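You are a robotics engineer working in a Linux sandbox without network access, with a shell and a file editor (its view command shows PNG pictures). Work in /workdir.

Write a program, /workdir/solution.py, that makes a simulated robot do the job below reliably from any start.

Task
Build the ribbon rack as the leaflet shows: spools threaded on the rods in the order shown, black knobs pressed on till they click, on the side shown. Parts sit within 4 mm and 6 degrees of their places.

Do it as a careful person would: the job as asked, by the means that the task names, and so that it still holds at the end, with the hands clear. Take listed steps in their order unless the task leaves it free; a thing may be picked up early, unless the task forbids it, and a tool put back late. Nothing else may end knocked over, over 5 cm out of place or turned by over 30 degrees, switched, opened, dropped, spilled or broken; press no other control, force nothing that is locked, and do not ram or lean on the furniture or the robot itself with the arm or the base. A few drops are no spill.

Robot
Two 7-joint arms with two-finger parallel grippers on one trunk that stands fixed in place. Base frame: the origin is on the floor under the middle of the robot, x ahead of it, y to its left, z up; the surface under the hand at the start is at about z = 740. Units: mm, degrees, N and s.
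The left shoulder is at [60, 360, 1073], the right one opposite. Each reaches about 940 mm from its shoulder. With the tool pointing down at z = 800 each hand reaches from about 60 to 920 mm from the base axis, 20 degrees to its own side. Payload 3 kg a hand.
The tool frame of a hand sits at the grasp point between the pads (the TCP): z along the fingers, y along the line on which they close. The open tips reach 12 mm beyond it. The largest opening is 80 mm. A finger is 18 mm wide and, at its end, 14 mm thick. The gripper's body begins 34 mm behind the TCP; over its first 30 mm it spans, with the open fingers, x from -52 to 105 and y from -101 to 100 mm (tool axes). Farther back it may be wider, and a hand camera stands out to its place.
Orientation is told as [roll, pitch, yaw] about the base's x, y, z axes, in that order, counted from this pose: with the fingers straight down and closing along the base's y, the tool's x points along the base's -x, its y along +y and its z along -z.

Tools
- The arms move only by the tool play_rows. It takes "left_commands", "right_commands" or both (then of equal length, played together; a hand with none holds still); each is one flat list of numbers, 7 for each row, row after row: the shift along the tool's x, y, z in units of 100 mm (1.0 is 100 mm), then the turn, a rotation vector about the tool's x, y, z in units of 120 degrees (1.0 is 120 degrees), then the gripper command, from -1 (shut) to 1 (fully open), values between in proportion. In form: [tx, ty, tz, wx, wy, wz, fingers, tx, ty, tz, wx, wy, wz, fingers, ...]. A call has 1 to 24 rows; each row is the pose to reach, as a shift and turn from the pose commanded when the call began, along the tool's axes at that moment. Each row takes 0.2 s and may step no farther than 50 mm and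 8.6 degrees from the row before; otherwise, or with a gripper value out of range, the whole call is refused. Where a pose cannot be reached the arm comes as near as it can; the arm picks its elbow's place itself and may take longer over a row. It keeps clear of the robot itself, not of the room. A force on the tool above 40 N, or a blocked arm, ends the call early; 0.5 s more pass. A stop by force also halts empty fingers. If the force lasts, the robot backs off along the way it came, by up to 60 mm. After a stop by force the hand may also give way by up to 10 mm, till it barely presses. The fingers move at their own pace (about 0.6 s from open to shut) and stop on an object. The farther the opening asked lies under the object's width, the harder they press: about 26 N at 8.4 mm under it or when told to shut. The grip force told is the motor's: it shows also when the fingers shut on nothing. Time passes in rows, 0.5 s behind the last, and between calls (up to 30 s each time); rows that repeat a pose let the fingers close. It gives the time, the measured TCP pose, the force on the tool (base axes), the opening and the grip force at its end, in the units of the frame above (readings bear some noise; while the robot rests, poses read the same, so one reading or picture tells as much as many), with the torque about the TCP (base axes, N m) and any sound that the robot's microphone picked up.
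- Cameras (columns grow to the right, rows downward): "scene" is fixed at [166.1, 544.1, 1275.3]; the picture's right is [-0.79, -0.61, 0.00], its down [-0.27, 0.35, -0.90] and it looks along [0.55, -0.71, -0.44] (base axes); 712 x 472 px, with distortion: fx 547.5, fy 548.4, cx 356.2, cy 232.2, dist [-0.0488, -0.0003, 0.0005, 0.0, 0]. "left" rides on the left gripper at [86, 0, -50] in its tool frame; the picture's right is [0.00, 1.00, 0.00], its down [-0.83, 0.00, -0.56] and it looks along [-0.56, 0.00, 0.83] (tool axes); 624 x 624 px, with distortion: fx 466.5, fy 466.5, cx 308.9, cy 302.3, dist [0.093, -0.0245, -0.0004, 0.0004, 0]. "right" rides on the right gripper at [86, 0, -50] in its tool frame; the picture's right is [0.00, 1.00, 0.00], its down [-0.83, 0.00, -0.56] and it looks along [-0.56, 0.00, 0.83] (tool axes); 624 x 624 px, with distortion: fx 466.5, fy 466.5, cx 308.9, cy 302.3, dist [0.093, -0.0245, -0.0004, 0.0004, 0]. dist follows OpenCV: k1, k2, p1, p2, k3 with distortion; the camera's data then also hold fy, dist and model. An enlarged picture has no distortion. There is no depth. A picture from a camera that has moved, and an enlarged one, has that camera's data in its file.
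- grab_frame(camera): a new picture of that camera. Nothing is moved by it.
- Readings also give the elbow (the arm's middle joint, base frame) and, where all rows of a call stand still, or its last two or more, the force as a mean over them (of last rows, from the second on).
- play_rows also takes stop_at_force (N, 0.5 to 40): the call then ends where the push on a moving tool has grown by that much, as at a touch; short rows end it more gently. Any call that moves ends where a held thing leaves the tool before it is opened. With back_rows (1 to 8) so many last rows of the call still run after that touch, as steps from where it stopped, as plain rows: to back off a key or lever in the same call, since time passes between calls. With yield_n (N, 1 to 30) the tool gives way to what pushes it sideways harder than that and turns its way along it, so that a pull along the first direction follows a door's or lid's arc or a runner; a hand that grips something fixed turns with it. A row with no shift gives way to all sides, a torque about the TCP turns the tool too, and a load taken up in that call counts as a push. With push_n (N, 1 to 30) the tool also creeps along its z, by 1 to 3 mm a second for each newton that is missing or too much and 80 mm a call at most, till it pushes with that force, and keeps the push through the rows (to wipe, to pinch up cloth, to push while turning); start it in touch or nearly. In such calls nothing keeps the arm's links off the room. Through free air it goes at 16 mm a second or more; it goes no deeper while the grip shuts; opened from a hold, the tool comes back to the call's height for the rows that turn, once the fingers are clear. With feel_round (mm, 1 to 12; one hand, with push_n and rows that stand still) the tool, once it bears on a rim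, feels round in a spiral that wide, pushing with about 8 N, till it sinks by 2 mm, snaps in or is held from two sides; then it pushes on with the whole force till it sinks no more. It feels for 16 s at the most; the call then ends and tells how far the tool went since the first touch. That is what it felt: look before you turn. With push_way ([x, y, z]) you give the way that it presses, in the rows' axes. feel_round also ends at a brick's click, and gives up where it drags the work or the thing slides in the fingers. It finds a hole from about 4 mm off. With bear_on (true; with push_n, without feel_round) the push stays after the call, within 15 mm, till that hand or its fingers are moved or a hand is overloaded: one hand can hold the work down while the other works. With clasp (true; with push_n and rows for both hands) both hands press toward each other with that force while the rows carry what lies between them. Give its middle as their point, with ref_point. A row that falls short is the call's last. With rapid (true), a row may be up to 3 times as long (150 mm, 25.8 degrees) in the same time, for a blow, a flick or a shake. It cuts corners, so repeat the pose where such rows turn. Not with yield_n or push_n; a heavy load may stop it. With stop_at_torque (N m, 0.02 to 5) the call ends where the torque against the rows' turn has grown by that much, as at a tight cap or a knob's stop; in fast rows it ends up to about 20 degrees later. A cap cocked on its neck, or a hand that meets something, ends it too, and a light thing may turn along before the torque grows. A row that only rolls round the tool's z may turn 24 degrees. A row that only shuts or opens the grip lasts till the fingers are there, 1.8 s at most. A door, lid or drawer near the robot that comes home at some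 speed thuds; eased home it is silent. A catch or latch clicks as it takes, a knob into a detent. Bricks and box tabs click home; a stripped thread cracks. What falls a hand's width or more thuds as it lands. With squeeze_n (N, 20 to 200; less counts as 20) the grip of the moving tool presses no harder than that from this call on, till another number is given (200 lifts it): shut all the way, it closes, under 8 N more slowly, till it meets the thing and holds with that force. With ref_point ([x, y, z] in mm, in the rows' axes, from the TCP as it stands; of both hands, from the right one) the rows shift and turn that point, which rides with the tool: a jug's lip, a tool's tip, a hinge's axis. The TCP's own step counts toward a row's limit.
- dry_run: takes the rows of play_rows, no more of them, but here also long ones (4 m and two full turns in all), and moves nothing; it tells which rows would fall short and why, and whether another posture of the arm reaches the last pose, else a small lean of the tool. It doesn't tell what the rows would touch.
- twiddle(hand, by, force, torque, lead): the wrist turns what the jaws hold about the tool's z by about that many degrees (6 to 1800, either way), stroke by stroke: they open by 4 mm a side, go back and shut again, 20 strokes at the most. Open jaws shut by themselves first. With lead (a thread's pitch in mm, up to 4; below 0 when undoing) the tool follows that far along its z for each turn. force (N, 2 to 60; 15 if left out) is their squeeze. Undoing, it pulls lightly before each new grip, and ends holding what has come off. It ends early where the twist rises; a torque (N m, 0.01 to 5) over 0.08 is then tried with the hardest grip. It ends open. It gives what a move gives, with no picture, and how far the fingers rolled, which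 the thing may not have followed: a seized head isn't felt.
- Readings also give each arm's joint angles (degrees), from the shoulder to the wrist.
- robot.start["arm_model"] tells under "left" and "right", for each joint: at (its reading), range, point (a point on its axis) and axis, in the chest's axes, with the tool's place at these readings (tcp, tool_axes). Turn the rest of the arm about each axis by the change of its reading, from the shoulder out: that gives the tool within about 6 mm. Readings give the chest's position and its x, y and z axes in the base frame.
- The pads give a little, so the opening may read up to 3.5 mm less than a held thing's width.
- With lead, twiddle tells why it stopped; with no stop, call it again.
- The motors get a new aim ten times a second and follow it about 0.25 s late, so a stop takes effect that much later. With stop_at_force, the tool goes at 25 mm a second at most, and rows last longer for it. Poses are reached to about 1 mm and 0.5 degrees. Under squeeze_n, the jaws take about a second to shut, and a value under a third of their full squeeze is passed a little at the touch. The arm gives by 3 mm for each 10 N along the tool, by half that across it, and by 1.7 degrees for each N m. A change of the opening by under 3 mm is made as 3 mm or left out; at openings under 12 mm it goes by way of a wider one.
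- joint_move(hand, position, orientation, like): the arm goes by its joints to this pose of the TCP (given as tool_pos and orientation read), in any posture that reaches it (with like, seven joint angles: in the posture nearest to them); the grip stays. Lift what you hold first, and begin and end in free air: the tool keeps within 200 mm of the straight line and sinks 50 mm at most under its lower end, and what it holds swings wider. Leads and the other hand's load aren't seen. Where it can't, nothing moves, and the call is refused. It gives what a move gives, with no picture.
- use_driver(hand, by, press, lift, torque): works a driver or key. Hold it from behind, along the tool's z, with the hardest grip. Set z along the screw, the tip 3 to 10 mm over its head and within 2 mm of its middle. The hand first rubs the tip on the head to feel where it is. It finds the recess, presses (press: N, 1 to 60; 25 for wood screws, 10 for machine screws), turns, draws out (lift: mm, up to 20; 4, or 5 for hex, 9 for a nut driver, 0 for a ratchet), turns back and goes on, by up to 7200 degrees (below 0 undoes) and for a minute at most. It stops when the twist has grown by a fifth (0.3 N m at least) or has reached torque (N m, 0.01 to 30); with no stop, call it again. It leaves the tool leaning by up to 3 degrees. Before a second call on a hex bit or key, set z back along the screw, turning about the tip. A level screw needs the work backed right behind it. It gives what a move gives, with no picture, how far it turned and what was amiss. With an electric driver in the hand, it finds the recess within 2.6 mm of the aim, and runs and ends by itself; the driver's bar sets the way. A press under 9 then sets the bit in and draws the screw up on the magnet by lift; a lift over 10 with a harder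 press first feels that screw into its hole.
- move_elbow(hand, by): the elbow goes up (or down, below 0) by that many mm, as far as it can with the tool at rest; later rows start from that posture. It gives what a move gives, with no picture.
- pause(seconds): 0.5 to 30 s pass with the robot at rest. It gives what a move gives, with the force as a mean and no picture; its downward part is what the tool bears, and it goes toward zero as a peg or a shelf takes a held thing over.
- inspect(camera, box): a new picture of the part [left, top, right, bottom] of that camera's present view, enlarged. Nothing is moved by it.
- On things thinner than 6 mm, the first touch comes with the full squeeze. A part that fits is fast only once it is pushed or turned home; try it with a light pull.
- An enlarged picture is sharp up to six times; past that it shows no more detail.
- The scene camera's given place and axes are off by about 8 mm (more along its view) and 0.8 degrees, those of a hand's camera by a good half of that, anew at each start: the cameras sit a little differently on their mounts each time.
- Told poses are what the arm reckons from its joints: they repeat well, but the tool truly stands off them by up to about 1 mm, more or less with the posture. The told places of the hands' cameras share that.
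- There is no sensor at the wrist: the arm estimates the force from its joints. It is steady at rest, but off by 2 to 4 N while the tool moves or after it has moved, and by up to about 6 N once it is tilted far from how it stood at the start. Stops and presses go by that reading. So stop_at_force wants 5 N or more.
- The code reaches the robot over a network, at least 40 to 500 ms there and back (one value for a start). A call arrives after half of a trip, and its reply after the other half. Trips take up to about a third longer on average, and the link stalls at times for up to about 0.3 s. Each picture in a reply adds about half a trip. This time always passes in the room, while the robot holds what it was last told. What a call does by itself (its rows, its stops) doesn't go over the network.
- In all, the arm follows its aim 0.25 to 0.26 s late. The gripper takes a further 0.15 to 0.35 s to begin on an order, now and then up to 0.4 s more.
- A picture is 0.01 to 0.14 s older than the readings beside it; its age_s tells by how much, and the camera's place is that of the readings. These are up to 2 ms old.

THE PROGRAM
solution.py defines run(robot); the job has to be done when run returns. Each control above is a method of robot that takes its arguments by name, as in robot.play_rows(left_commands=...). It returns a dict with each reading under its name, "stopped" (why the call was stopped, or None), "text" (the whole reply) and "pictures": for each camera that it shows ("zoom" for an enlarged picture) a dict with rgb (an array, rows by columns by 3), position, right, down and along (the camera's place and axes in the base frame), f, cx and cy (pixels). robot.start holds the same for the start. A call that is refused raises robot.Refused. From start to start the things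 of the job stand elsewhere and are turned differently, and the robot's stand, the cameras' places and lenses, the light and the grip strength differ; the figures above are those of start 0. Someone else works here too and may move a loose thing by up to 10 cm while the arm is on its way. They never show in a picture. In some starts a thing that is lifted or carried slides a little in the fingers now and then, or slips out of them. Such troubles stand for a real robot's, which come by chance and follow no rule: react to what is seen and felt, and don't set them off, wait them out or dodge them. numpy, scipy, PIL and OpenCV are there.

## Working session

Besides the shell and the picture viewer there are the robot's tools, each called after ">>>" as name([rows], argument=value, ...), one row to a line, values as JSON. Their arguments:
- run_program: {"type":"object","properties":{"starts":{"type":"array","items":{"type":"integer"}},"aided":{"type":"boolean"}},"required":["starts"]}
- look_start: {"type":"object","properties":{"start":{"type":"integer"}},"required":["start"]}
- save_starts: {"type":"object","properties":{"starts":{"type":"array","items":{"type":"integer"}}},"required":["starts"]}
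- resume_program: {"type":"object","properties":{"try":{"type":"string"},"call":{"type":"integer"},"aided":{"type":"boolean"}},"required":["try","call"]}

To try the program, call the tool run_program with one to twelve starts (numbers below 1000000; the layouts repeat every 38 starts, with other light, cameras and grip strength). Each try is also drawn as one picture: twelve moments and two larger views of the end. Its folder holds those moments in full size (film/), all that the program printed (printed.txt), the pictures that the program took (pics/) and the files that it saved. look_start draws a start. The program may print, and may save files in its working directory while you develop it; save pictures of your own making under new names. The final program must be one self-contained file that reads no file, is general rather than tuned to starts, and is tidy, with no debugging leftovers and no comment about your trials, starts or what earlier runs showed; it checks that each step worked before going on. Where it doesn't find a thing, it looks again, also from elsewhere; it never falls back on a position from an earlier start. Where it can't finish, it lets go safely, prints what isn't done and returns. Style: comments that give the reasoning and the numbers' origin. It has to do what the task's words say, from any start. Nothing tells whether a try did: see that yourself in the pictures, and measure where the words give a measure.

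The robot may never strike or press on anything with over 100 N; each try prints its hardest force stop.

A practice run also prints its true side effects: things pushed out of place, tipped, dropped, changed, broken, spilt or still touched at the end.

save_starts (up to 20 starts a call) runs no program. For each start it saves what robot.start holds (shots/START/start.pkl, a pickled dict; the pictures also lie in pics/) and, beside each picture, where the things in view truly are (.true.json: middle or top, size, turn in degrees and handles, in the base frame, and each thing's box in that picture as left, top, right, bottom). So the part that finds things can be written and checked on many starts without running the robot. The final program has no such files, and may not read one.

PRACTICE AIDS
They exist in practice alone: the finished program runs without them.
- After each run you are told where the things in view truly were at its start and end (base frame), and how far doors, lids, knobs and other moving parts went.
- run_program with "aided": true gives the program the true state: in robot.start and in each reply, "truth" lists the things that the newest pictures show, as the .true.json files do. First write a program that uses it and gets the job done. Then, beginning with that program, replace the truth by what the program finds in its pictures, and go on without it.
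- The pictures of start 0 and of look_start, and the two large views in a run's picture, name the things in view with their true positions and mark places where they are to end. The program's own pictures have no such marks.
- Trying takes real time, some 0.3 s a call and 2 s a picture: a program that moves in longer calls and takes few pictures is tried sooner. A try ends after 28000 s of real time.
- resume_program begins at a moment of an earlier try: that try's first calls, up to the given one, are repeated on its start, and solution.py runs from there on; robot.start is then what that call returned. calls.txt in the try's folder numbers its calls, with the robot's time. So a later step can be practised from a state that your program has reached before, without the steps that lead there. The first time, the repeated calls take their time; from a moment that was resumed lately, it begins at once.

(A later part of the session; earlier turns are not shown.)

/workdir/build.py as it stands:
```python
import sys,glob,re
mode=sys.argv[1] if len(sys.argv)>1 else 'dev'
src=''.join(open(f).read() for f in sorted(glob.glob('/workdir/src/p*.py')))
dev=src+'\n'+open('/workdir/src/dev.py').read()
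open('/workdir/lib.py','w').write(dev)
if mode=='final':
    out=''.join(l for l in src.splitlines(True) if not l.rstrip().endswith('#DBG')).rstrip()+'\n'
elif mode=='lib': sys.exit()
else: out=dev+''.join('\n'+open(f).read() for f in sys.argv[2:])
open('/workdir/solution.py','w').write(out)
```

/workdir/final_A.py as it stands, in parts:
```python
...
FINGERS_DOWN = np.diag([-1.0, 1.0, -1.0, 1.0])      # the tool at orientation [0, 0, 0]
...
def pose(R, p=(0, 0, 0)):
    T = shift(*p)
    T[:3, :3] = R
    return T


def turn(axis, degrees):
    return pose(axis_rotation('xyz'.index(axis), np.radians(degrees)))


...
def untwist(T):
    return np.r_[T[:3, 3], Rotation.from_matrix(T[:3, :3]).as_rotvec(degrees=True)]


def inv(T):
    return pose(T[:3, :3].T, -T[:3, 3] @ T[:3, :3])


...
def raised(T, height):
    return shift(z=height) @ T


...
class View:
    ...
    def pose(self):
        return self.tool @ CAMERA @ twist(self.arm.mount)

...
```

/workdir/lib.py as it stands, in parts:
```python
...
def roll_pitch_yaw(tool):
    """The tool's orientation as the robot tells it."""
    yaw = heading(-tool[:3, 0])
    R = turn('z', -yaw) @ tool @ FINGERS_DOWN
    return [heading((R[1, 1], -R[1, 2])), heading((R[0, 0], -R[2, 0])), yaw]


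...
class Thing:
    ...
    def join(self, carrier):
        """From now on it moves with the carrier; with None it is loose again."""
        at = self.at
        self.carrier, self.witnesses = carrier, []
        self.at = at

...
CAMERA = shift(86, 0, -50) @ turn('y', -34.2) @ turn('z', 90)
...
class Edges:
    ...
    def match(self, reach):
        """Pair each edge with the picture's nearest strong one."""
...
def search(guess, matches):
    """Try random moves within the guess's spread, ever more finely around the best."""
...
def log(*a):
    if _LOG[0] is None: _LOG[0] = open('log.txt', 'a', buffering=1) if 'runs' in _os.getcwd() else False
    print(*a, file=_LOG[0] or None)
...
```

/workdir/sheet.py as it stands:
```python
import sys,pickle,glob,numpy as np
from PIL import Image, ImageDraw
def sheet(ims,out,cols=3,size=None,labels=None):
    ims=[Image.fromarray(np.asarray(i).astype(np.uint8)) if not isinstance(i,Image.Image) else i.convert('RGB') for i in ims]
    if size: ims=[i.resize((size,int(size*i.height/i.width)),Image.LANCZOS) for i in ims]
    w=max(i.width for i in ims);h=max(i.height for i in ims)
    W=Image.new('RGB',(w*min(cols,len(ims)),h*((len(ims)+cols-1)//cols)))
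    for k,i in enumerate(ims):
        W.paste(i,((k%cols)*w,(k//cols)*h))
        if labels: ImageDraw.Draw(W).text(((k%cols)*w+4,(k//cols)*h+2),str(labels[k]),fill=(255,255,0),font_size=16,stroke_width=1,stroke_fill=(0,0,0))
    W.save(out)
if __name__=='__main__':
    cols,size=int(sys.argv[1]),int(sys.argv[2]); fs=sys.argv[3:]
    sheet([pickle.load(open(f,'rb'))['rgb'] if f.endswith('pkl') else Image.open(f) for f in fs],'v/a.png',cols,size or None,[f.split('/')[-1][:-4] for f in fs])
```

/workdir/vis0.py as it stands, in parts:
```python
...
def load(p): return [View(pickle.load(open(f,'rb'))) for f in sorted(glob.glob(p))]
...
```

```bash
cd /workdir && P=runs/056_start133/pics; python sheet.py 4 400 $P/005_zoom.png $P/023_zoom.png $P/026_zoom.png $P/028_zoom.png $P/042_zoom.png $P/045_zoom.png $P/050_zoom.png $P/058_zoom.png $P/064_zoom.png $P/070_zoom.png $P/076_zoom.png $P/079_zoom.png
```

```text
(no output)
```

View /workdir/v/a.png

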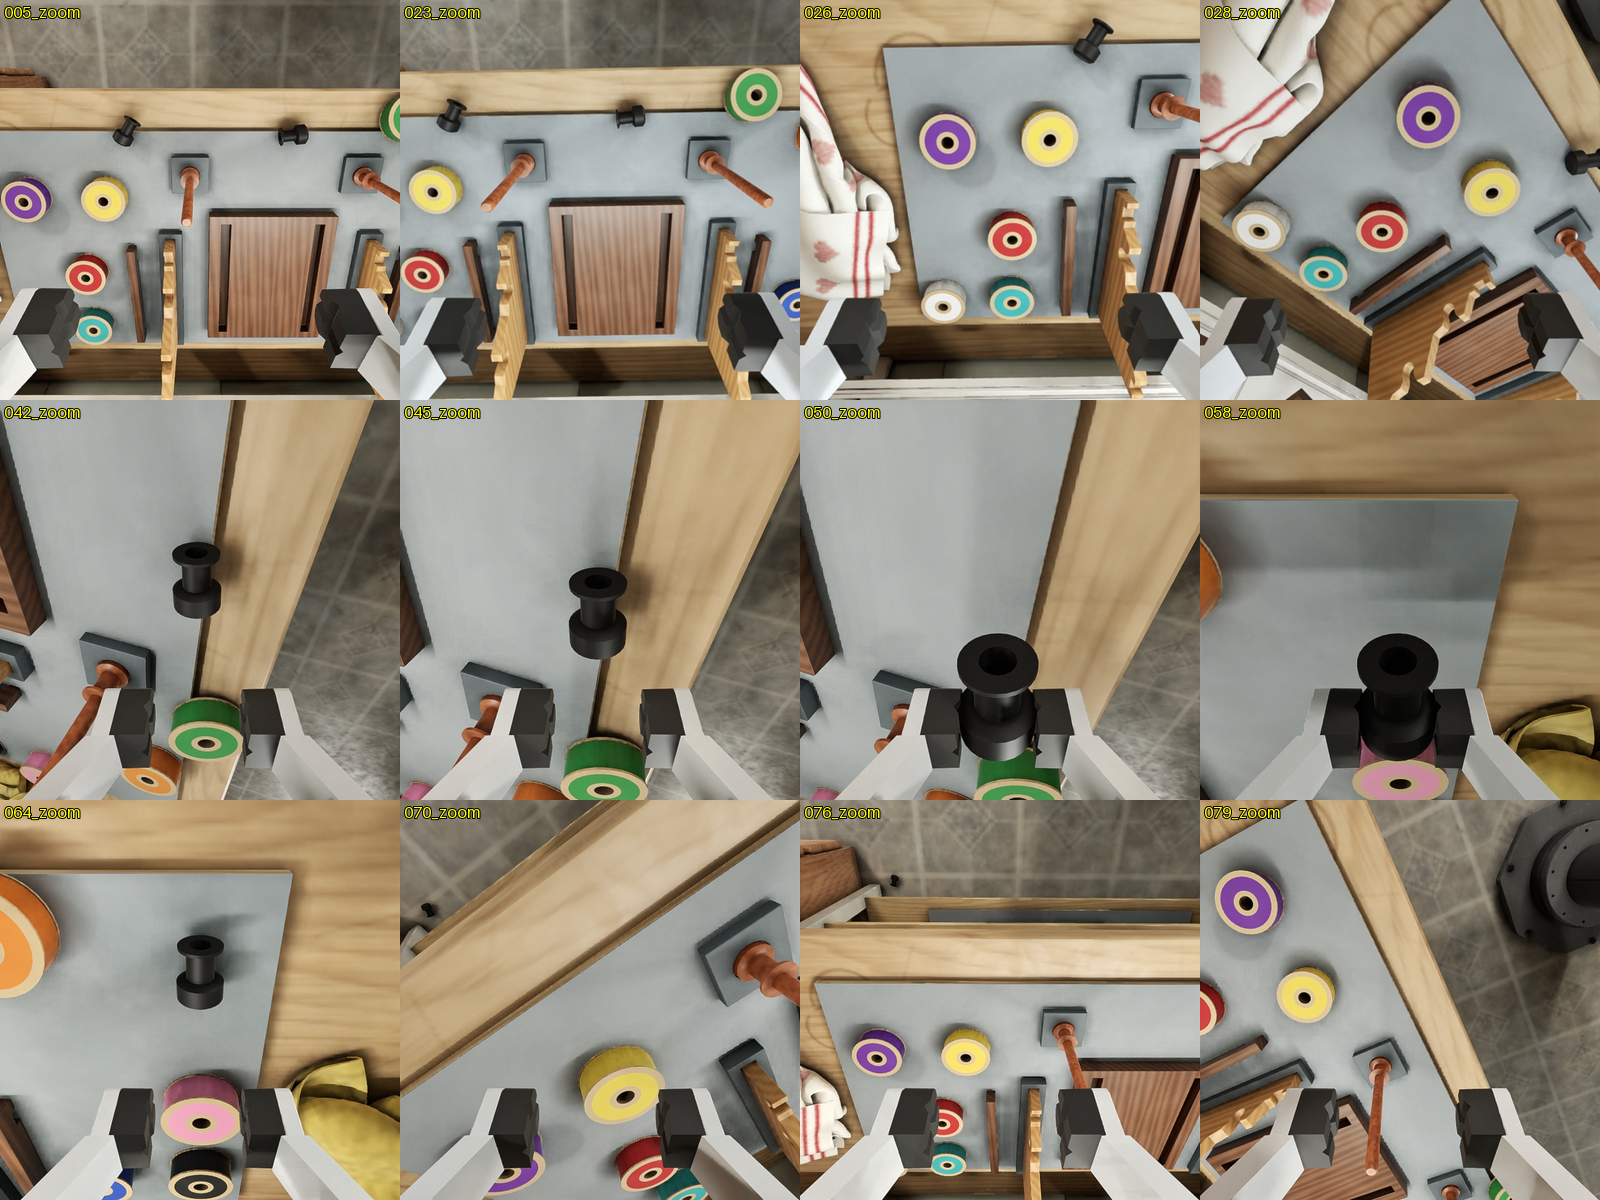

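```bash
cd /workdir
cat > x12.py <<'E'
ASKED = 0
def run(robot):
    r = robot.start
    side = min(('left', 'right'), key=lambda s: abs(r[s + '_finger_gap'] - 72))
    def show(tag, r):
        print(tag, 't', r['t'], r[side + '_tool_pos'], 'gap', r[side + '_finger_gap'], 'grip', r[side + '_grasp_force'], 'F', r[side + '_force'], r.get('heard'), str(r['stopped'])[:120])
    def play(rows):
        return robot.play_rows(**{side + '_commands': np.ravel(rows).tolist()})
    show('start ' + side, r)
    g = 2 * ASKED / 80 - 1
    r = play([0] * 6 + [g]); show('shut', r)
    aim = pose(Rotation.from_euler('xyz', r[side + '_orientation'], degrees=True).as_matrix(), r[side + '_tool_pos']) @ FINGERS_DOWN
    way = [raised(aim, 35 * k / 3) for k in (1, 2, 3)]
    way += [raised(way[-1] @ turn('y', -7.5 * k * np.sign(aim[2, 0])), 4 * k) for k in range(1, 8)]
    def rows(aim, way): return [np.r_[untwist(inv(aim) @ T) / np.repeat([100, 120], 3), g] for T in way]
    r = play(rows(aim, way)); show('lift', r)
    robot.inspect(camera=side, box=[0, 0, 624, 624])
    if not r['stopped']:
        aim = way[-1]
        r = play(rows(aim, [raised(aim @ turn('y', -5 * k * np.sign(aim[2, 0])), 8 * k) for k in range(1, 8)])); show('on', r)
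        robot.inspect(camera=side, box=[0, 0, 624, 624])
E
python build.py dev x12.py
```

```text
(no output)
```

>>> resume_program(try="056_start129", call=314, aided=true)

```text
start 129: the program ran to its end; ended at 592 s after 5 calls; force stops 0; side effects: ribbon pink spool is still touched; ribbon white spool is still touched; picture: runs/057_start129/film.png
truly, at the start (base frame, mm): ribbon rack base middle [724.0, 5.0, 758.0], turned -90.0 degrees; notched rack side middle [750.0, 143.0, 811.0], turned -90.0 degrees; cross rail middle [755.0, 195.0, 759.0], turned -2.0 degrees; ribbon rod middle [570.0, 116.0, 822.0], turned -90.0 degrees; small red ribbon spool middle [703.0, -242.0, 759.0], turned 155.0 degrees; small orange ribbon spool middle [718.0, 263.0, 759.0], turned -90.0 degrees; small yellow ribbon spool middle [579.0, -342.0, 759.0], turned -172.0 degrees; small green ribbon spool middle [609.0, 184.0, 759.0], turned 92.0 degrees; small teal ribbon spool middle [809.0, -253.0, 759.0], turned -90.0 degrees; notched rack side middle [749.0, -133.0, 811.0], turned -90.0 degrees; cross rail middle [753.0, -185.0, 759.0], turned 2.0 degrees; ribbon rod middle [569.0, -104.0, 822.0], turned -90.0 degrees; small blue ribbon spool middle [791.0, 267.0, 759.0], turned -178.0 degrees; small purple ribbon spool middle [588.0, -189.0, 759.0], turned -175.0 degrees; small pink ribbon spool middle [620.0, 326.0, 759.0], turned 59.0 degrees; small white ribbon spool middle [768.0, -335.0, 759.0], turned -90.0 degrees
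truly, at the end (base frame, mm): ribbon rack base middle [700.0, 6.0, 758.0], turned -90.0 degrees; notched rack side middle [701.0, 68.0, 815.0], turned -90.0 degrees; cross rail middle [625.0, 6.0, 794.0], turned -91.0 degrees; ribbon rod middle [583.0, 138.0, 954.0], turned -36.0 degrees; small red ribbon spool middle [703.0, -242.0, 759.0], turned 155.0 degrees; small orange ribbon spool middle [718.0, 263.0, 759.0], turned -90.0 degrees; small yellow ribbon spool middle [579.0, -342.0, 759.0], turned -172.0 degrees; small green ribbon spool middle [609.0, 184.0, 759.0], turned 92.0 degrees; small teal ribbon spool middle [809.0, -253.0, 759.0], turned -90.0 degrees; notched rack side middle [700.0, -57.0, 815.0], turned -90.0 degrees; cross rail middle [777.0, 6.0, 874.0], turned 90.0 degrees; ribbon rod middle [569.0, -104.0, 822.0], turned -90.0 degrees; small blue ribbon spool middle [599.0, 165.0, 951.0], turned -87.0 degrees; small purple ribbon spool middle [589.0, 148.0, 952.0], turned -19.0 degrees; small pink ribbon spool middle [577.0, 128.0, 956.0], turned -31.0 degrees; small white ribbon spool middle [567.0, 110.0, 957.0], turned -113.0 degrees
start left t 585.0 [572.1, 119.1, 840.2] gap 72.1 grip 0.0 F [-2.4, 0.1, -2.4] None None
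shut t 586.7 [572.1, 119.2, 840.3] gap 55.2 grip 29.3 F [-2.4, 0.1, -2.3] None None
lift t 589.4 [572.6, 118.6, 903.3] gap 55.2 grip 29.9 F [-0.1, -0.8, -2.6] None None
on t 591.5 [572.8, 119.5, 959.0] gap 55.2 grip 30.3 F [0.3, -0.4, -0.1] None None
```

```bash
cd /workdir && python3 - <<'E'
import glob,re
for f in sorted(glob.glob('runs/0[2-5]*/log.txt')):
    L=open(f).read().split('\n')
    for i,l in enumerate(L):
        if re.search(r'TROUBLE.*slipped', l):
            j=i
            while j>0 and not re.match(r'\s+fingers \w+ 0 ->', L[j]): j-=1
            seq=[x.split()[0] for x in L[j+1:i] if re.match(r'\s+(rows|swing|view)',x)]
            last=[x for x in L[j+1:i] if re.match(r'\s+(rows|swing)',x)]
            m=last and re.search(r"stopped in row \d+|'stopped'", last[-1]); h=last and re.search(r"'heard': '[^']*'", last[-1])
            g=last and re.search(r'gap ([\d.]+)', last[-1])
            print(f.split('/')[1], l[12:].replace('has slipped out of the ','')[:24], '|', L[j].split()[4:7], ''.join(s[0] for s in seq), m and m[0], h and h[0], g and g[1])
E
```

```text
023_start1 side right hand | ['12.0', 'grip', '27.1'] rvs 'stopped' None 0.0
024_start0 loaded rod right hand | ['22.8', 'grip', '26.0'] rvs 'stopped' None 0.0
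024_start5 yellow right hand | ['55.0', 'grip', '24.9'] r 'stopped' None 44.9
024_start6 white right hand | ['54.5', 'grip', '44.3'] rvs 'stopped' None 15.1
024_start6 teal right hand | ['56.0', 'grip', '43.9'] rvs 'stopped' None 2.0
025_start12 loaded rod left hand | ['55.0', 'grip', '28.3'] r 'stopped' 'heard': 'pop, thud, thud, thud, thud' 13.7
040_start3 rail left hand | ['11.8', 'grip', '31.1'] rvs 'stopped' None 0.0
040_start3 red right hand | ['55.5', 'grip', '30.9'] rvs 'stopped' None 20.4
040_start5 rail right hand | ['12.1', 'grip', '24.9'] rvs 'stopped' None 0.0
040_start7 pink left hand | ['55.4', 'grip', '37.0'] rvs 'stopped' None 33.0
040_start7 pink left hand | ['54.1', 'grip', '35.8'] rvs 'stopped' None 0.0
040_start7 black left hand | ['54.4', 'grip', '36.0'] r 'stopped' None 36.4
040_start7 orange left hand | ['56.1', 'grip', '35.7'] rvs 'stopped' None 0.0
040_start8 yellow right hand | ['56.1', 'grip', '31.3'] rvs 'stopped' None 2.0
041_start1 orange right hand | ['55.7', 'grip', '27.1'] rvs 'stopped' None 31.4
041_start4 red right hand | ['55.9', 'grip', '27.1'] rvs 'stopped' 'heard': 'thud' 29.2
041_start5 purple right hand | ['53.8', 'grip', '25.3'] rvs 'stopped' 'heard': 'thud' 0.0
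050_start23 red right hand | ['55.6', 'grip', '40.2'] rvs 'stopped' 'heard': 'thud' 1.3
050_start25 loaded rod left hand | ['54.2', 'grip', '24.0'] rvs 'stopped' 'heard': 'pop, thud, thud, thud, thud' 8.7
050_start35 blue left hand | ['53.9', 'grip', '25.9'] rvs 'stopped' None 1.8
051_start33 rail right hand | ['12.0', 'grip', '42.6'] r 'stopped' None 0.0
051_start37 blue left hand | ['54.5', 'grip', '42.8'] rvss 'stopped' 'heard': 'thud' 0.0
051_start37 knob right hand | ['22.4', 'grip', '42.9'] rvss 'stopped' 'heard': 'thud' 0.0
055_start120 loaded rod right hand | ['54.8', 'grip', '35.1'] rvs 'stopped' 'heard': 'pop, thud, thud, thud, thud' 10.9
055_start124 loaded rod left hand | ['54.0', 'grip', '23.8'] r 'stopped' 'heard': 'pop, thud, thud, thud, thud' 33.8
```

```bash
cd /workdir && sed -i 's/^ASKED = 0/ASKED = 53/' x12.py && python - <<'E'
s=open('/workdir/x12.py').read()
s+='''    for a in (58, 54, 60, 52, 60, 50):
        pass
'''
s=s.replace("    g = 2 * ASKED / 80 - 1\n","""    for a in (54.5, 62, 54, 62, 52, 62, 50, 66):
        show(f'ask {a}', play([0] * 6 + [2 * a / 80 - 1]))
    g = 2 * ASKED / 80 - 1
""").replace('''    for a in (58, 54, 60, 52, 60, 50):
        pass
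''','')
open('/workdir/x13.py','w').write(s)
E
python build.py dev x13.py
```

```text
(no output)
```

>>> resume_program(try="056_start129", call=314, aided=true)

```text
start 129: the program ran to its end; ended at 601 s after 13 calls; force stops 0; side effects: ribbon pink spool is still touched; ribbon white spool is still touched; picture: runs/058_start129/film.png
truly, at the start (base frame, mm): ribbon rack base middle [724.0, 5.0, 758.0], turned -90.0 degrees; notched rack side middle [750.0, 143.0, 811.0], turned -90.0 degrees; cross rail middle [755.0, 195.0, 759.0], turned -2.0 degrees; ribbon rod middle [570.0, 116.0, 822.0], turned -90.0 degrees; small red ribbon spool middle [703.0, -242.0, 759.0], turned 155.0 degrees; small orange ribbon spool middle [718.0, 263.0, 759.0], turned -90.0 degrees; small yellow ribbon spool middle [579.0, -342.0, 759.0], turned -172.0 degrees; small green ribbon spool middle [609.0, 184.0, 759.0], turned 92.0 degrees; small teal ribbon spool middle [809.0, -253.0, 759.0], turned -90.0 degrees; notched rack side middle [749.0, -133.0, 811.0], turned -90.0 degrees; cross rail middle [753.0, -185.0, 759.0], turned 2.0 degrees; ribbon rod middle [569.0, -104.0, 822.0], turned -90.0 degrees; small blue ribbon spool middle [791.0, 267.0, 759.0], turned -178.0 degrees; small purple ribbon spool middle [588.0, -189.0, 759.0], turned -175.0 degrees; small pink ribbon spool middle [620.0, 326.0, 759.0], turned 59.0 degrees; small white ribbon spool middle [768.0, -335.0, 759.0], turned -90.0 degrees
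truly, at the end (base frame, mm): ribbon rack base middle [700.0, 6.0, 758.0], turned -90.0 degrees; notched rack side middle [701.0, 68.0, 815.0], turned -90.0 degrees; cross rail middle [625.0, 6.0, 794.0], turned -91.0 degrees; ribbon rod middle [582.0, 138.0, 954.0], turned -35.0 degrees; small red ribbon spool middle [703.0, -242.0, 759.0], turned 155.0 degrees; small orange ribbon spool middle [718.0, 263.0, 759.0], turned -90.0 degrees; small yellow ribbon spool middle [579.0, -342.0, 759.0], turned -172.0 degrees; small green ribbon spool middle [609.0, 184.0, 759.0], turned 92.0 degrees; small teal ribbon spool middle [809.0, -253.0, 759.0], turned -90.0 degrees; notched rack side middle [700.0, -57.0, 815.0], turned -90.0 degrees; cross rail middle [777.0, 6.0, 874.0], turned 90.0 degrees; ribbon rod middle [569.0, -104.0, 822.0], turned -90.0 degrees; small blue ribbon spool middle [598.0, 165.0, 951.0], turned -151.0 degrees; small purple ribbon spool middle [588.0, 148.0, 952.0], turned -18.0 degrees; small pink ribbon spool middle [577.0, 128.0, 956.0], turned -32.0 degrees; small white ribbon spool middle [567.0, 110.0, 957.0], turned -127.0 degrees
start left t 585.0 [572.1, 119.1, 840.2] gap 72.1 grip 0.0 F [-2.4, 0.1, -2.4] None None
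ask 54.5 t 586.4 [572.1, 119.1, 840.3] gap 55.4 grip 17.1 F [-2.4, 0.1, -2.4] None None
ask 62 t 587.5 [572.1, 119.2, 840.2] gap 62.4 grip 0.0 F [-2.5, 0.1, -2.4] None None
ask 54 t 588.5 [572.1, 119.2, 840.3] gap 55.4 grip 17.8 F [-2.4, 0.0, -2.3] None None
ask 62 t 590.0 [572.1, 119.2, 840.2] gap 62.4 grip 0.0 F [-2.4, 0.1, -2.4] None None
ask 52 t 591.0 [572.1, 119.2, 840.3] gap 55.4 grip 17.9 F [-2.4, 0.1, -2.4] None None
ask 62 t 592.2 [572.1, 119.2, 840.2] gap 62.4 grip 0.0 F [-2.3, 0.1, -2.4] None None
ask 50 t 594.0 [572.1, 119.2, 840.2] gap 55.4 grip 17.7 F [-2.5, 0.1, -2.4] None None
ask 66 t 595.2 [572.1, 119.2, 840.2] gap 66.4 grip 0.0 F [-2.3, 0.0, -2.4] None None
shut t 596.4 [572.1, 119.2, 840.2] gap 55.4 grip 17.2 F [-2.3, 0.1, -2.3] None None
lift t 599.0 [572.7, 119.8, 903.3] gap 55.4 grip 17.8 F [-1.6, 0.0, -2.0] None None
on t 601.1 [572.1, 119.2, 959.5] gap 55.4 grip 17.8 F [1.0, -0.4, -1.8] None None
```

```bash
cd /workdir && grep -nE "knob|^pick|aside" runs/050_start19/log.txt | head -24 | cut -c1-190; cat src/p4_vision.py | sed -n '1,75p'
```

```text
179:   spot knob [ 559.1 -126.1  761. ] support 0.95 share 0.76 True
180:   spot knob [563.   74.7 761. ] support 0.88 share 1.0 True
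181:   spot knob [ 768.8 -115.8  761. ] support 0.47 share 0.59 False
182:   spot knob [797.8 306.7 764.9] support 0.59 share 0.55 False
183:   spot knob [ 839.7 -183.8  762.7] support 0.79 share 0.32 True
184:   spot knob [ 793.1 -124.2  761. ] support 0.5 share 0.47 False
185:   spot knob [ 735.9 -129.7  761. ] support 0.49 share 1.0 False
186:   spot knob [764.2 226.9 761. ] support 0.43 share 0.62 False
187:   found knob [-237.2 -185.7   12. ] x [ 0.  0. -1.] z [-0.84  0.54 -0.  ]
188:   found knob [-232.7   15.1   12. ] x [-0. -0. -1.] z [ 0.11 -0.99  0.  ]
191:   confirm knob support 0.97 share 1.0 True moved [ 0.   0.3  0.3 -0.2 -0.   0. ] at [ 558.6 -126.2  761. ]
192:   confirm knob support 0.95 share 1.0 True moved [-0.  -0.2 -0.1 -0.   0.   0. ] at [562.8  74.8 761. ]
225:   confirm knob support 0.95 share 0.94 True moved [ 0.   0.2 -0.1 -0.1 -0.   0. ] at [ 558.6 -126.4  761. ]
304:aside knob 10 3.95
305:pick knob left cost 3.9 [  0.   4.   7.  62. -62.  74.] 40 tool z [ 0.02 -0.17 -0.98] t 29.4
313:   confirm knob support 1.0 share 1.0 True moved [-0.2 -0.  -0.4 -0.   0.4 -0. ] at [562.7  75.2 761. ]
318:   confirm knob support 1.0 share 1.0 True moved [-0.1 -0.   0.4  0.   0.  -0. ] at [562.7  74.7 761. ]
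323:   hold knob support 0.94 share 0.63 moved [-0.39  0.22  0.3  -0.    0.21 -0.03]
328:   hold knob support 0.98 share 0.63 moved [-0.11  0.04  0.12  0.01  0.16 -0.1 ]
334:   confirm knob support 1.0 share 1.0 True moved [ 2.5 -0.  -0.2 -0.   0.4 -0. ] at [605.  395.1 761. ]
335:aside knob 10 7.76
336:pick knob left cost 7.8 [  0.   6.   8.  69. -69.  69.] 40 tool z [ 0.14  0.22 -0.97] t 122.6
342:   confirm knob support 0.99 share 1.0 True moved [-2.1 -0.7  0.5  0.  -0.  -0. ] at [ 559.4 -124.3  760.9]
347:   confirm knob support 0.99 share 1.0 True moved [-0.  -0.   0.1  0.  -0.  -0. ] at [ 559.2 -124.2  760.9]
# --------------------------------------------------------------------------
# Seeing: a known shape is found by laying its edges on those of a picture
# --------------------------------------------------------------------------

def loop(corners):
    return list(zip(corners, corners[1:] + corners[:1]))


def rectangle(xs, ys, z):
    return loop([(xs[0], ys[0], z), (xs[1], ys[0], z), (xs[1], ys[1], z), (xs[0], ys[1], z)])


def board(outline):
    """The edges of a board 12 thick that is sawn to this outline, midway on their bevels."""
    faces = [loop([(x, y, z) for x, z in outline]) for y in (-5.7, 5.7)]
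    return faces[0] + faces[1] + [((x, -5.7, z), (x, 5.7, z)) for x, z in outline]


def circles(rings):
    """Short chords stand for circles; they are set out so that their middles lie on them."""
    lines = []
    for radius, z in rings:
        count = int(12 + 1.5 * radius)
        lines += loop(list(ring(radius / np.cos(np.pi / count), z, count)))
    return lines


def sampled(lines, spacing):
    """Points along the lines, and the lines' directions there."""
    points, directions = [], []
    for a, b in np.array(lines, float):
        count = max(int(np.linalg.norm(b - a) / spacing), 1)
        points.append(a + np.outer((np.arange(count) + 0.5) / count, b - a))
        directions.append(np.tile(unit(b - a), (count, 1)))
    return np.vstack(points), np.vstack(directions)


def loaded_profile(middle):
    return KNOB_PROFILE[1:-1] + middle + [(r, LOADED_LENGTH - z) for r, z in KNOB_PROFILE[-2:0:-1]]


# The outlines of turned parts.  Between its flanges a spool shows the ribbon, which lies deeper,
# and in a picture the light eats into a black knob's outline.
RIBBON_RADIUS = 27.1
PROFILES = {'knob': [(r - 0.15, np.clip(z, 0.1, KNOB_LENGTH - 0.1)) for r, z in KNOB_PROFILE[1:-1]],
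            'rod': ROD_PROFILE[1:-1],
            'spool': [(RIBBON_RADIUS, -8.5), (RIBBON_RADIUS, 8.5)],
            'loaded rod': loaded_profile([(RIBBON_RADIUS, 34), (RIBBON_RADIUS, 131)])}
EDGES = {
    # Small but telling edges count threefold: the holders', and a rail's ends.
    'layout': sampled(
        rectangle(MAT_X, MAT_Y, 0)
        + sum((rectangle((x - 24, x + 24), (y - 24, y + 24), 9) for x, y in HOLDERS), []) * 3
        + sum((rectangle((-99, 99), (y - 17.3, y + 17.3), 12) for y in STANDS), [])
        + [np.add(line, (0, y, 0)) for line in board(SIDE_OUTLINE) for y in STANDS], 8),
    'base': sampled(sum((rectangle((-102, 102), (-85, 85), z) for z in (0, BASE_TOP)), [])
                    + sum((rectangle((-90.5, 90.5), (y - 6.5, y + 6.5), BASE_TOP)
                           for y in (-SLOT_Y, SLOT_Y)), []), 4),
    'side': sampled(board([(90, 0), (-90, 0)] + SIDE_OUTLINE), 3),
    'side in a slot': sampled(board([(90, 13), (-90, 13)] + SIDE_OUTLINE), 3),
    'rail': sampled([(a, b) for a, b in board(RAIL_OUTLINE)
                     for _ in range(3 if abs(a[0] + b[0]) == 160 else 1)], 3),
    'spool': sampled(circles((r, z) for r in SPOOL_RINGS for z in (-10, 10)), 9),
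    'knob': sampled(circles(PROFILES['knob']), 9),
    'rod': sampled(circles(PROFILES['rod']), 9),
    'loaded rod': sampled(circles(loaded_profile([(SPOOL_RADIUS, z)
                                                  for z in range(33, 134, 20)])), 9),
}


def flanks(profile, eye):
    """The straight parts of a turned thing's outline, as seen from the eye (in its frame)."""
    lines = []
    for (r0, z0), (r1, z1) in zip(profile, profile[1:]):
        if abs(z1 - z0) > 4:
```

```bash
cd /workdir && sed -n '268,325p' src/p7_handling.py; cat off.py; cat t7.py; echo; cat t8.py
```

```text
        """
        part, taker, things = giver.held, giver.partner, self.things()
        grips = list(itertools.islice(self.counter_grips(part, giver, giver.grip, placing), 5))
        posture, best = None, Choice(np.inf)
        # Low and beside the rack is best, in case it falls again.
        for (cost, y, z), yaw, roll in itertools.product(
                ((0, 230, 130), (0, -230, 130), (1, 200, 210), (1, -200, 210), (3, 0, 250)),
                range(0, 360, 30), range(0, 360, 45)):
            at = (self.mat.at @ flat_pose(-130, y, z, yaw) @ turn('x', roll)
                  @ shift(*-middle_of(part.kind)))
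            tool = at @ inv(part.place)
            for joints in giver.choices(tool, giver.joints, 2) if tool[2, 2] < 0.2 else ():
                own = cost + giver.awkwardness(joints)
                if (own > best.cost or self.gap_at(giver, joints, things) < 15
                        or giver.follow(joints, tool @ shift(z=-HOVER)) is None):
                    continue
                for grip, like in grips:
                    station = self.station(taker, part, at @ like, grip, 0,
                                           hand_things(tool, giver.gap), joints)
                    total = station and own + grip.cost + station.cost + placing(taker, grip)
                    if station and total < best.cost:
                        posture, best = joints, Choice(total, part, like, taker, grip, station)
        return posture, best

    def free_places(self, part, keep_out=()):
        """Where the part could lie on the mat, as (cost, pose), roomy places first."""
        around, places = self.above_ground(part) + [*keep_out], []
        # One hand cannot turn a board over, so it stays the way up that it is or was taken.
        up = -inv(part.place)[:3, 2] if part.carrier in self.arms else part.at[2, :3]
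        roll = 90 * round(heading(up[:0:-1]) / 90) if part.kind in BOARDS else 0
        yaws = {'spool': [0], 'rail': range(0, 360, 30)}.get(part.kind, range(0, 360, 45))
        for x, y in itertools.product(range(-190, 60, 26), range(-338, 339, 26)):
            p = carry(self.mat.at, (x, y, 0))
            for yaw in yaws if clearance(p[None] + [0, 0, 10], 0, around) > 25 else ():
                at = resting(part.kind, p, yaw, roll)
                points = carry(at, SKINS[part.kind][::3])
                gap = clearance(points, 0, around, 60)
                outermost = points[[*points[:, :2].argmin(0), *points[:, :2].argmax(0)]]
                if gap > 10 and all(self.level_at(point) == MAT_Z for point in outermost):
                    places.append((4 * (1 - gap / 60) + np.linalg.norm(p - part.middle) / 300, at))
        return sorted(places, key=lambda place: place[0])


# --------------------------------------------------------------------------
# Picking up and putting down
# --------------------------------------------------------------------------

TOUCH = 10.0        # N; well over what the arm's force reading errs by while it moves
TRIES = 8


class Handling(Grasping):
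    """Carries parts without losing track of how they lie in the fingers."""

    def approach(self, choice):
        """Bring the opened fingers before the part."""
        arm, opening = choice.arm, choice.grip.opening
        choice.part.at = choice.at
import json,pickle
from lib import *
class Fake:
    def __init__(s,st): s.start=st; s._n=0; s.Refused=ValueError
def truths(s):
    th={}
    for c in ['scene','left','right']:
        for t in json.load(open(f'/workdir/shots/{s}/pics/000_{c}.true.json'))['things']:
            th[(t['name'],tuple(t['centre']))]=t
    return list(th.values())
def make(s):
    st=pickle.load(open(f'/workdir/shots/{s}/start.pkl','rb')); st.setdefault('stopped',None)
    w=Builder(Fake(st)); th=truths(s)
    sides=sorted([t for t in th if 'side' in t['name']],key=lambda t:-t['centre'][1])
    a,b=(np.array(t['centre']) for t in sides)
    M=flat_pose(*((a+b)/2)[:2],MAT_Z,heading(a-b)-90)
    w.lay_out(M)
    def put(name,at): w.regain([p for p in w.astray if p.name==name][0],at)
    for t in th:
        c=t['centre']
        if 'base' in t['name']:
            yaw=wrap(t['yaw']+90+45,180)-45
            yaw=yaw-180 if yaw>45 else yaw
            w.base.at=flat_pose(c[0],c[1],MAT_Z,yaw); w.true_yaw=t['yaw']
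        if 'rail' in t['name']: put('rail',flat_pose(c[0],c[1],c[2]-10,t['yaw']))
        if 'spool' in t['name']: put(t['name'].split()[1],shift(*c))
    for arm in w.arms:
        arm.parked=arm.posture_over(M[1,3]+420*arm.outward)
        arm.reading=dict(arm.reading); arm.reading[arm.side+'_joint angles']=arm.parked.tolist(); arm.tool=arm.links(arm.parked)[0]
    return w
import sys, time, pickle; from lib import *
import lib
lib.log = lambda *a: None
w = restore(Builder, None, 'runs/051_start37/state_19.pkl')
kind = 'knob'
part = [p for p in w.parts if p.kind == kind and not p.carrier][0]
rng = np.random.default_rng(0); poses = []; n = 0
stuck = [[-122, -111], [-162, -145], [-135, -116], [-120, -109], [-170, -40], [-141, -131], [-170, 37], [-120, -121], [-206, -144], [-168, -13], [-178, -59], [-166, -157], [-124, -119]]
while n < 150:
    x, y = rng.uniform(-232, -60), rng.uniform(-240, 240)
    part.at = resting(kind, carry(w.mat.at, (x, y, 0)), rng.uniform(0, 360))
    if clearance(part.skin, 0, w.above_ground(part)) < 0.3: continue
    n += 1
    if [round(x), round(y)] in stuck: poses.append(part.at)
poses.append(resting(kind, np.array([565.8, -206.2, 749]), -86))
pickle.dump(poses, open('v/stuck.pkl', 'wb'))
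around = w.above_ground(part); ground = [t for t in w.furniture if t.kind in GROUND]
for at in poses:
    part.at = at; ok = []; t0 = time.time()
    axis = at[:3, 2]; yaw0 = heading(axis)
    for i in range(2500):
        yaw, lean, keel = rng.uniform(0, 360), rng.uniform(-80, 50), rng.uniform(-25, 25)
        zc = rng.choice([7.5, 16, 22, 29])
        R = hand_pose((0, 0, 0), yaw, lean); R = pose(Rotation.from_rotvec(np.radians(keel) * hand_pose((0,0,0), yaw, 0)[:3, 0]).as_matrix(), np.zeros(3)) @ R
        dx, dz = rng.uniform(-6, 6), rng.uniform(0, 9)
        tool = shift(*carry(at, (0, 0, zc))) @ R @ shift(-dx, 0, -dz)
        loc = carry(inv(tool), part.skin); loc = loc[(np.abs(loc[:, 0]) < 11) & (loc[:, 2] < 14)]
        tool = tool @ shift(y=(loc[:, 1].max() + loc[:, 1].min()) / 2); op = np.ptp(loc[:, 1]) + 5
        if hand_clearance(tool, op, ground) < 1.2 or hand_clearance(tool, op, around) < 2: continue
        g = Grip(0, inv(at) @ tool, op, op - 5)
        if any(w.station(a, part, at, g, LIFT) for a in w.arms): ok.append([zc, (yaw - yaw0 + 180) % 360 - 180, lean, keel, dx, dz, op])
    print((inv(w.mat.at) @ np.r_[part.middle, 1])[:2].round(), 'axis', round(yaw0), 'found', len(ok), round(time.time() - t0), flush=True)
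    for o in ok[:4]: print('     ', np.round(o).astype(int).tolist())

import sys; from lib import *
from PIL import Image
fs = sys.argv[1:]; out = Image.new('RGB', (624 * min(2, len(fs)), 624 * ((len(fs) + 1) // 2)))
for i, f in enumerate(fs):
    v = load_view(f'runs/{f}.pkl'); kind, name, place = v.raw['held']
    part = Thing(kind, v.tool @ place, name); part.join(v.arm) if hasattr(v.arm, 'at') else None
    e = fit(part, v, [], (2, 0.7, 2, 0.5, 2, 0.5), v.tool)
    print(f, round(e.support, 2), round(e.share, 2), len(e.points), untwist(inv(v.tool) @ part.at @ inv(place)).round(1))
    out.paste(draw(v, [e]), (624 * (i % 2), 624 * (i // 2)))
out.save('v/a.png')
```

```bash
cd /workdir && python3 - <<'E'
import glob,re,numpy as np
seen={}
for f in sorted(glob.glob('runs/04[0-9]*/log.txt')+glob.glob('runs/05[015]*/log.txt')):
    s=int(f.split('start')[1].split('/')[0]); T=open(f).read()
    head=T.split('\npick')[0]
    ks=re.findall(r'found knob \[(.*?)\] x .*? z \[(.*?)\]',head)
    if len(ks)<1: continue
    out=[]
    for p,z in ks[:2]:
        p=np.array(p.split(),float); z=np.array(z.split(),float)
        if p[0]<-215 or abs(p[1])>355: out.append(f'mid({p[0]:.0f},{p[1]:.0f},{p[2]:.0f}) ax({z[0]:.2f},{z[1]:.2f},{z[2]:.2f}) cg{(p-4*z)[0]:.1f}')
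    pk=re.findall(r'^pick knob \w+.* t ([\d.]+)',T,re.M)
    if out: print(s%38, f.split('/')[1], ' | '.join(out), 'picks t', pk[:3])
E
```

```text
12 040_start12 mid(-224,-231,12) ax(-0.83,0.56,-0.00) cg-220.6 picks t ['530.8']
2 040_start2 mid(-255,45,3) ax(0.84,0.55,0.00) cg-258.0 picks t ['26.5', '514.3', '740.3']
3 040_start3 mid(-243,-144,6) ax(0.96,-0.07,0.29) cg-246.5 | mid(-238,-98,6) ax(0.96,-0.00,0.29) cg-242.1 picks t ['547.7', '571.3', '636.1']
4 040_start4 mid(-262,-146,3) ax(0.51,-0.86,0.00) cg-263.5 picks t ['39.4']
5 040_start5 mid(-226,-194,12) ax(-0.63,0.78,-0.00) cg-223.1 picks t ['624.2']
6 040_start6 mid(-228,-46,12) ax(0.66,-0.75,0.00) cg-230.2 picks t ['27.2', '548.0', '872.6']
7 040_start7 mid(-235,-41,12) ax(-0.47,-0.88,0.00) cg-233.1 | mid(-277,53,3) ax(-0.92,-0.40,0.00) cg-273.6 picks t ['538.9', '861.0']
8 040_start8 mid(-245,-160,6) ax(0.81,0.51,0.29) cg-248.5 picks t ['37.1', '521.1', '864.7']
9 040_start9 mid(-216,-170,12) ax(0.70,-0.72,0.00) cg-219.1 picks t ['41.9', '25.8', '568.2']
1 041_start1 mid(-227,38,12) ax(0.26,-0.97,-0.00) cg-227.6 picks t ['32.0', '605.6', '985.5']
12 041_start12 mid(-224,-232,12) ax(-0.83,0.56,-0.00) cg-220.5 picks t ['38.1', '469.6', '750.6']
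13 041_start13 mid(-228,-258,12) ax(-1.00,0.09,-0.00) cg-224.4 picks t []
14 041_start14 mid(-229,-108,12) ax(-0.97,0.25,-0.00) cg-224.8 picks t ['40.5', '23.7', '240.7']
15 041_start15 mid(-235,-68,12) ax(-0.96,-0.29,0.00) cg-230.8 picks t ['30.1', '114.6', '599.4']
16 041_start16 mid(-261,29,3) ax(-0.98,-0.21,0.00) cg-257.4 | mid(-234,-244,12) ax(-0.29,-0.96,-0.00) cg-232.8 picks t ['412.6', '692.8']
18 041_start18 mid(-242,9,6) ax(0.75,0.59,0.29) cg-244.6 picks t ['29.8', '652.3', '984.4']
19 041_start19 mid(-237,-186,12) ax(-0.84,0.54,-0.00) cg-233.5 | mid(-232,15,12) ax(0.11,-0.99,0.00) cg-232.7 picks t ['28.7', '549.7', '850.6']
20 041_start20 mid(-258,-224,3) ax(0.15,-0.99,0.00) cg-258.1 picks t ['32.8', '86.6']
4 041_start4 mid(-261,-145,3) ax(0.51,-0.86,0.00) cg-263.3 picks t ['43.0', '609.7', '931.3']
5 041_start5 mid(-226,-194,12) ax(-0.64,0.77,-0.00) cg-223.4 picks t ['24.9', '549.4', '831.0']
13 050_start13 mid(-227,-258,12) ax(-1.00,0.09,-0.00) cg-223.4 picks t []
16 050_start16 mid(-261,28,3) ax(-0.98,-0.21,0.00) cg-257.3 | mid(-234,-243,12) ax(-0.37,-0.93,0.00) cg-232.7 picks t ['37.1', '430.6', '723.1']
19 050_start19 mid(-237,-186,12) ax(-0.84,0.54,-0.00) cg-233.8 | mid(-233,15,12) ax(0.11,-0.99,0.00) cg-233.1 picks t ['29.4', '122.6', '619.2']
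20 050_start20 mid(-258,-223,3) ax(0.15,-0.99,0.00) cg-258.1 picks t ['30.1', '85.3', '877.7']
22 050_start22 mid(-224,-131,12) ax(0.68,-0.73,0.00) cg-226.8 | mid(-240,-178,6) ax(0.82,0.50,0.29) cg-243.0 picks t ['27.0', '78.9', '709.9']
23 050_start23 mid(-242,5,6) ax(0.80,0.52,0.29) cg-244.7 picks t ['26.2', '589.1', '959.4']
24 050_start24 mid(-232,6,12) ax(-0.99,0.15,-0.00) cg-228.5 picks t ['26.5', '118.0', '626.5']
25 050_start25 mid(-216,26,12) ax(0.57,-0.82,0.00) cg-218.1 | mid(-225,-255,12) ax(0.98,0.19,0.00) cg-229.0 picks t ['25.4', '101.9', '558.2']
26 050_start26 mid(-252,23,3) ax(-0.01,-1.00,0.00) cg-252.5 picks t ['40.3', '589.8', '927.9']
30 050_start30 mid(-232,-185,12) ax(-0.85,-0.53,0.00) cg-228.4 | mid(-226,-264,12) ax(0.80,-0.60,0.00) cg-228.7 picks t ['38.3', '469.8', '820.0']
0 051_start0 mid(-270,11,3) ax(-0.66,-0.75,0.00) cg-267.9 picks t ['46.1', '474.2', '825.3']
13 051_start13 mid(-230,-259,12) ax(-1.00,0.08,0.00) cg-226.0 picks t ['447.2']
21 051_start21 mid(-272,-53,3) ax(-0.92,-0.39,0.00) cg-268.0 picks t ['27.4', '594.3', '870.6']
28 051_start28 mid(-220,-160,12) ax(0.14,0.99,-0.00) cg-220.7 picks t ['40.8', '513.3', '786.0']
29 051_start29 mid(-271,-42,2) ax(-0.92,-0.38,-0.13) cg-267.6 picks t ['26.9', '523.3', '811.6']
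31 051_start31 mid(-231,29,12) ax(0.05,1.00,0.00) cg-231.0 picks t ['26.9', '78.3', '544.3']
32 051_start32 mid(-226,-132,12) ax(-0.46,-0.89,0.00) cg-224.3 picks t ['35.6', '92.4', '499.9']
33 051_start33 mid(-267,-68,3) ax(-0.77,-0.64,0.00) cg-264.3 picks t ['23.9', '642.4', '794.4']
34 051_start34 mid(-219,-68,12) ax(-0.97,-0.23,-0.00) cg-215.4 picks t ['37.1', '90.6', '610.4']
37 051_start37 mid(-224,-6,12) ax(0.87,-0.49,0.00) cg-227.0 | mid(-250,-130,3) ax(-0.24,-0.97,0.00) cg-249.3 picks t ['23.2', '68.8', '556.8']
25 051_start63 mid(-225,-254,12) ax(0.98,0.19,0.00) cg-229.1 picks t ['26.2', '112.6', '590.4']
1 055_start115 mid(-228,39,12) ax(0.27,-0.96,0.00) cg-228.6 picks t ['28.5', '81.0', '623.6']
2 055_start116 mid(-254,45,3) ax(0.84,0.55,0.00) cg-257.0 picks t ['31.2', '546.1', '744.3']
3 055_start117 mid(-244,-144,6) ax(0.95,-0.08,0.29) cg-247.9 | mid(-239,-98,6) ax(0.96,-0.01,0.29) cg-243.2 picks t ['521.7', '545.3', '611.1']
4 055_start118 mid(-261,-146,3) ax(0.51,-0.86,0.00) cg-262.9 picks t ['40.6', '517.1', '818.8']
5 055_start119 mid(-226,-195,12) ax(-0.65,0.76,-0.00) cg-223.0 picks t ['24.4', '500.2', '773.3']
6 055_start120 mid(-229,-48,12) ax(0.67,-0.74,0.00) cg-231.6 picks t ['30.9', '119.8', '681.2']
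7 055_start121 mid(-236,-43,5) ax(-0.48,-0.88,0.03) cg-233.7 | mid(-279,52,3) ax(-0.91,-0.40,0.00) cg-275.0 picks t ['44.3', '481.0', '852.0']
8 055_start122 mid(-248,-161,6) ax(0.81,0.51,0.29) cg-250.9 | mid(-249,-35,6) ax(0.96,0.00,0.29) cg-252.5 picks t ['40.1', '456.2', '765.8']
9 055_start123 mid(-216,-173,12) ax(0.70,-0.72,0.00) cg-218.7 picks t ['39.8', '26.1', '526.0']
12 055_start126 mid(-224,-231,12) ax(-0.83,0.56,-0.00) cg-220.3 picks t ['46.4', '519.0', '831.7']
```

```bash
cd /workdir && cat > x14.py <<'E'
import json
def run(robot):
    c = json.load(open('/workdir/runs/056_start133/pics/026_zoom.json'))
    T = pose(Rotation.from_matrix(np.c_[c['right'], c['down'], c['along']]).as_matrix(), c['position']) @ inv(CAMERA)
    r = robot.inspect(camera='scene', box=[0, 0, 712, 472]); print(r['t'])
    r = robot.joint_move(hand='right', position=T[:3, 3].tolist(), orientation=roll_pitch_yaw(T))
    for k in range(7):
        r = robot.inspect(camera='right', box=[380, 0, 540, 160]); print(r['t'], r.get('heard'), end='; ')
        r = robot.pause(seconds=10); print(r.get('heard'), end='; ')
E
python build.py dev x14.py
```

```text
(no output)
```

>>> resume_program(try="056_start133", call=51, aided=true)

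```text
start 133: the program crashed; ended at 111 s after 1 calls; force stops 0; side effects: ribbon knob on the floor; picture: runs/059_start133/film.png
truly, at the start (base frame, mm): ribbon rack base middle [770.0, 60.0, 758.0], turned -90.0 degrees; notched rack side middle [795.0, 198.0, 811.0], turned -90.0 degrees; cross rail middle [800.0, 250.0, 759.0], turned -2.0 degrees; ribbon rod middle [615.0, 170.0, 822.0], turned -90.0 degrees; small red ribbon spool middle [762.0, -198.0, 759.0], turned -90.0 degrees; small orange ribbon spool middle [586.0, 301.0, 759.0], turned 26.0 degrees; small yellow ribbon spool middle [646.0, -161.0, 759.0], turned 10.0 degrees; small green ribbon spool middle [543.0, 212.0, 756.0], turned 98.0 degrees; small teal ribbon spool middle [856.0, -198.0, 759.0], turned -90.0 degrees; notched rack side middle [795.0, -78.0, 811.0], turned -90.0 degrees; cross rail middle [800.0, -130.0, 759.0], turned 2.0 degrees; ribbon rod middle [615.0, -50.0, 822.0], turned -90.0 degrees; small blue ribbon spool middle [821.0, 312.0, 759.0], turned -61.0 degrees; small purple ribbon spool middle [647.0, -263.0, 759.0], turned 111.0 degrees; small pink ribbon spool middle [720.0, 400.0, 759.0], turned -90.0 degrees; small white ribbon spool middle [861.0, -286.0, 759.0], turned -177.0 degrees
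truly, at the end (base frame, mm): ribbon rack base middle [770.0, 60.0, 758.0], turned -90.0 degrees; notched rack side middle [795.0, 198.0, 811.0], turned -90.0 degrees; cross rail middle [800.0, 250.0, 759.0], turned -2.0 degrees; ribbon rod middle [615.0, 170.0, 822.0], turned -90.0 degrees; small red ribbon spool middle [762.0, -198.0, 759.0], turned -90.0 degrees; small orange ribbon spool middle [586.0, 301.0, 759.0], turned 26.0 degrees; small yellow ribbon spool middle [646.0, -161.0, 759.0], turned 10.0 degrees; small green ribbon spool middle [543.0, 212.0, 756.0], turned 98.0 degrees; small teal ribbon spool middle [856.0, -198.0, 759.0], turned -90.0 degrees; notched rack side middle [795.0, -78.0, 811.0], turned -90.0 degrees; cross rail middle [800.0, -130.0, 759.0], turned 2.0 degrees; ribbon rod middle [615.0, -50.0, 822.0], turned -90.0 degrees; small blue ribbon spool middle [821.0, 312.0, 759.0], turned -61.0 degrees; small purple ribbon spool middle [647.0, -263.0, 759.0], turned 111.0 degrees; small pink ribbon spool middle [720.0, 400.0, 759.0], turned -90.0 degrees; small white ribbon spool middle [861.0, -286.0, 759.0], turned -177.0 degrees
Traceback (most recent call last):
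  File "solution.py", line 2858, in run
    r = robot.inspect(camera='scene', box=[0, 0, 712, 472]); print(r['t'])
                                                                   ~^^^^^
KeyError: 't'
```

```bash
cd /workdir && cat > x14.py <<'E'
import json
def run(robot):
    c = json.load(open('/workdir/runs/056_start133/pics/026_zoom.json'))
    T = pose(Rotation.from_matrix(np.c_[c['right'], c['down'], c['along']]).as_matrix(), c['position']) @ inv(CAMERA)
    r = robot.joint_move(hand='right', position=T[:3, 3].tolist(), orientation=roll_pitch_yaw(T))
    for k in range(10):
        robot.inspect(camera='right', box=[380, 0, 540, 160])
        r = robot.pause(seconds=8); print(r['t'], r.get('heard'), end='; ')
E
python build.py dev x14.py
```

```text
(no output)
```

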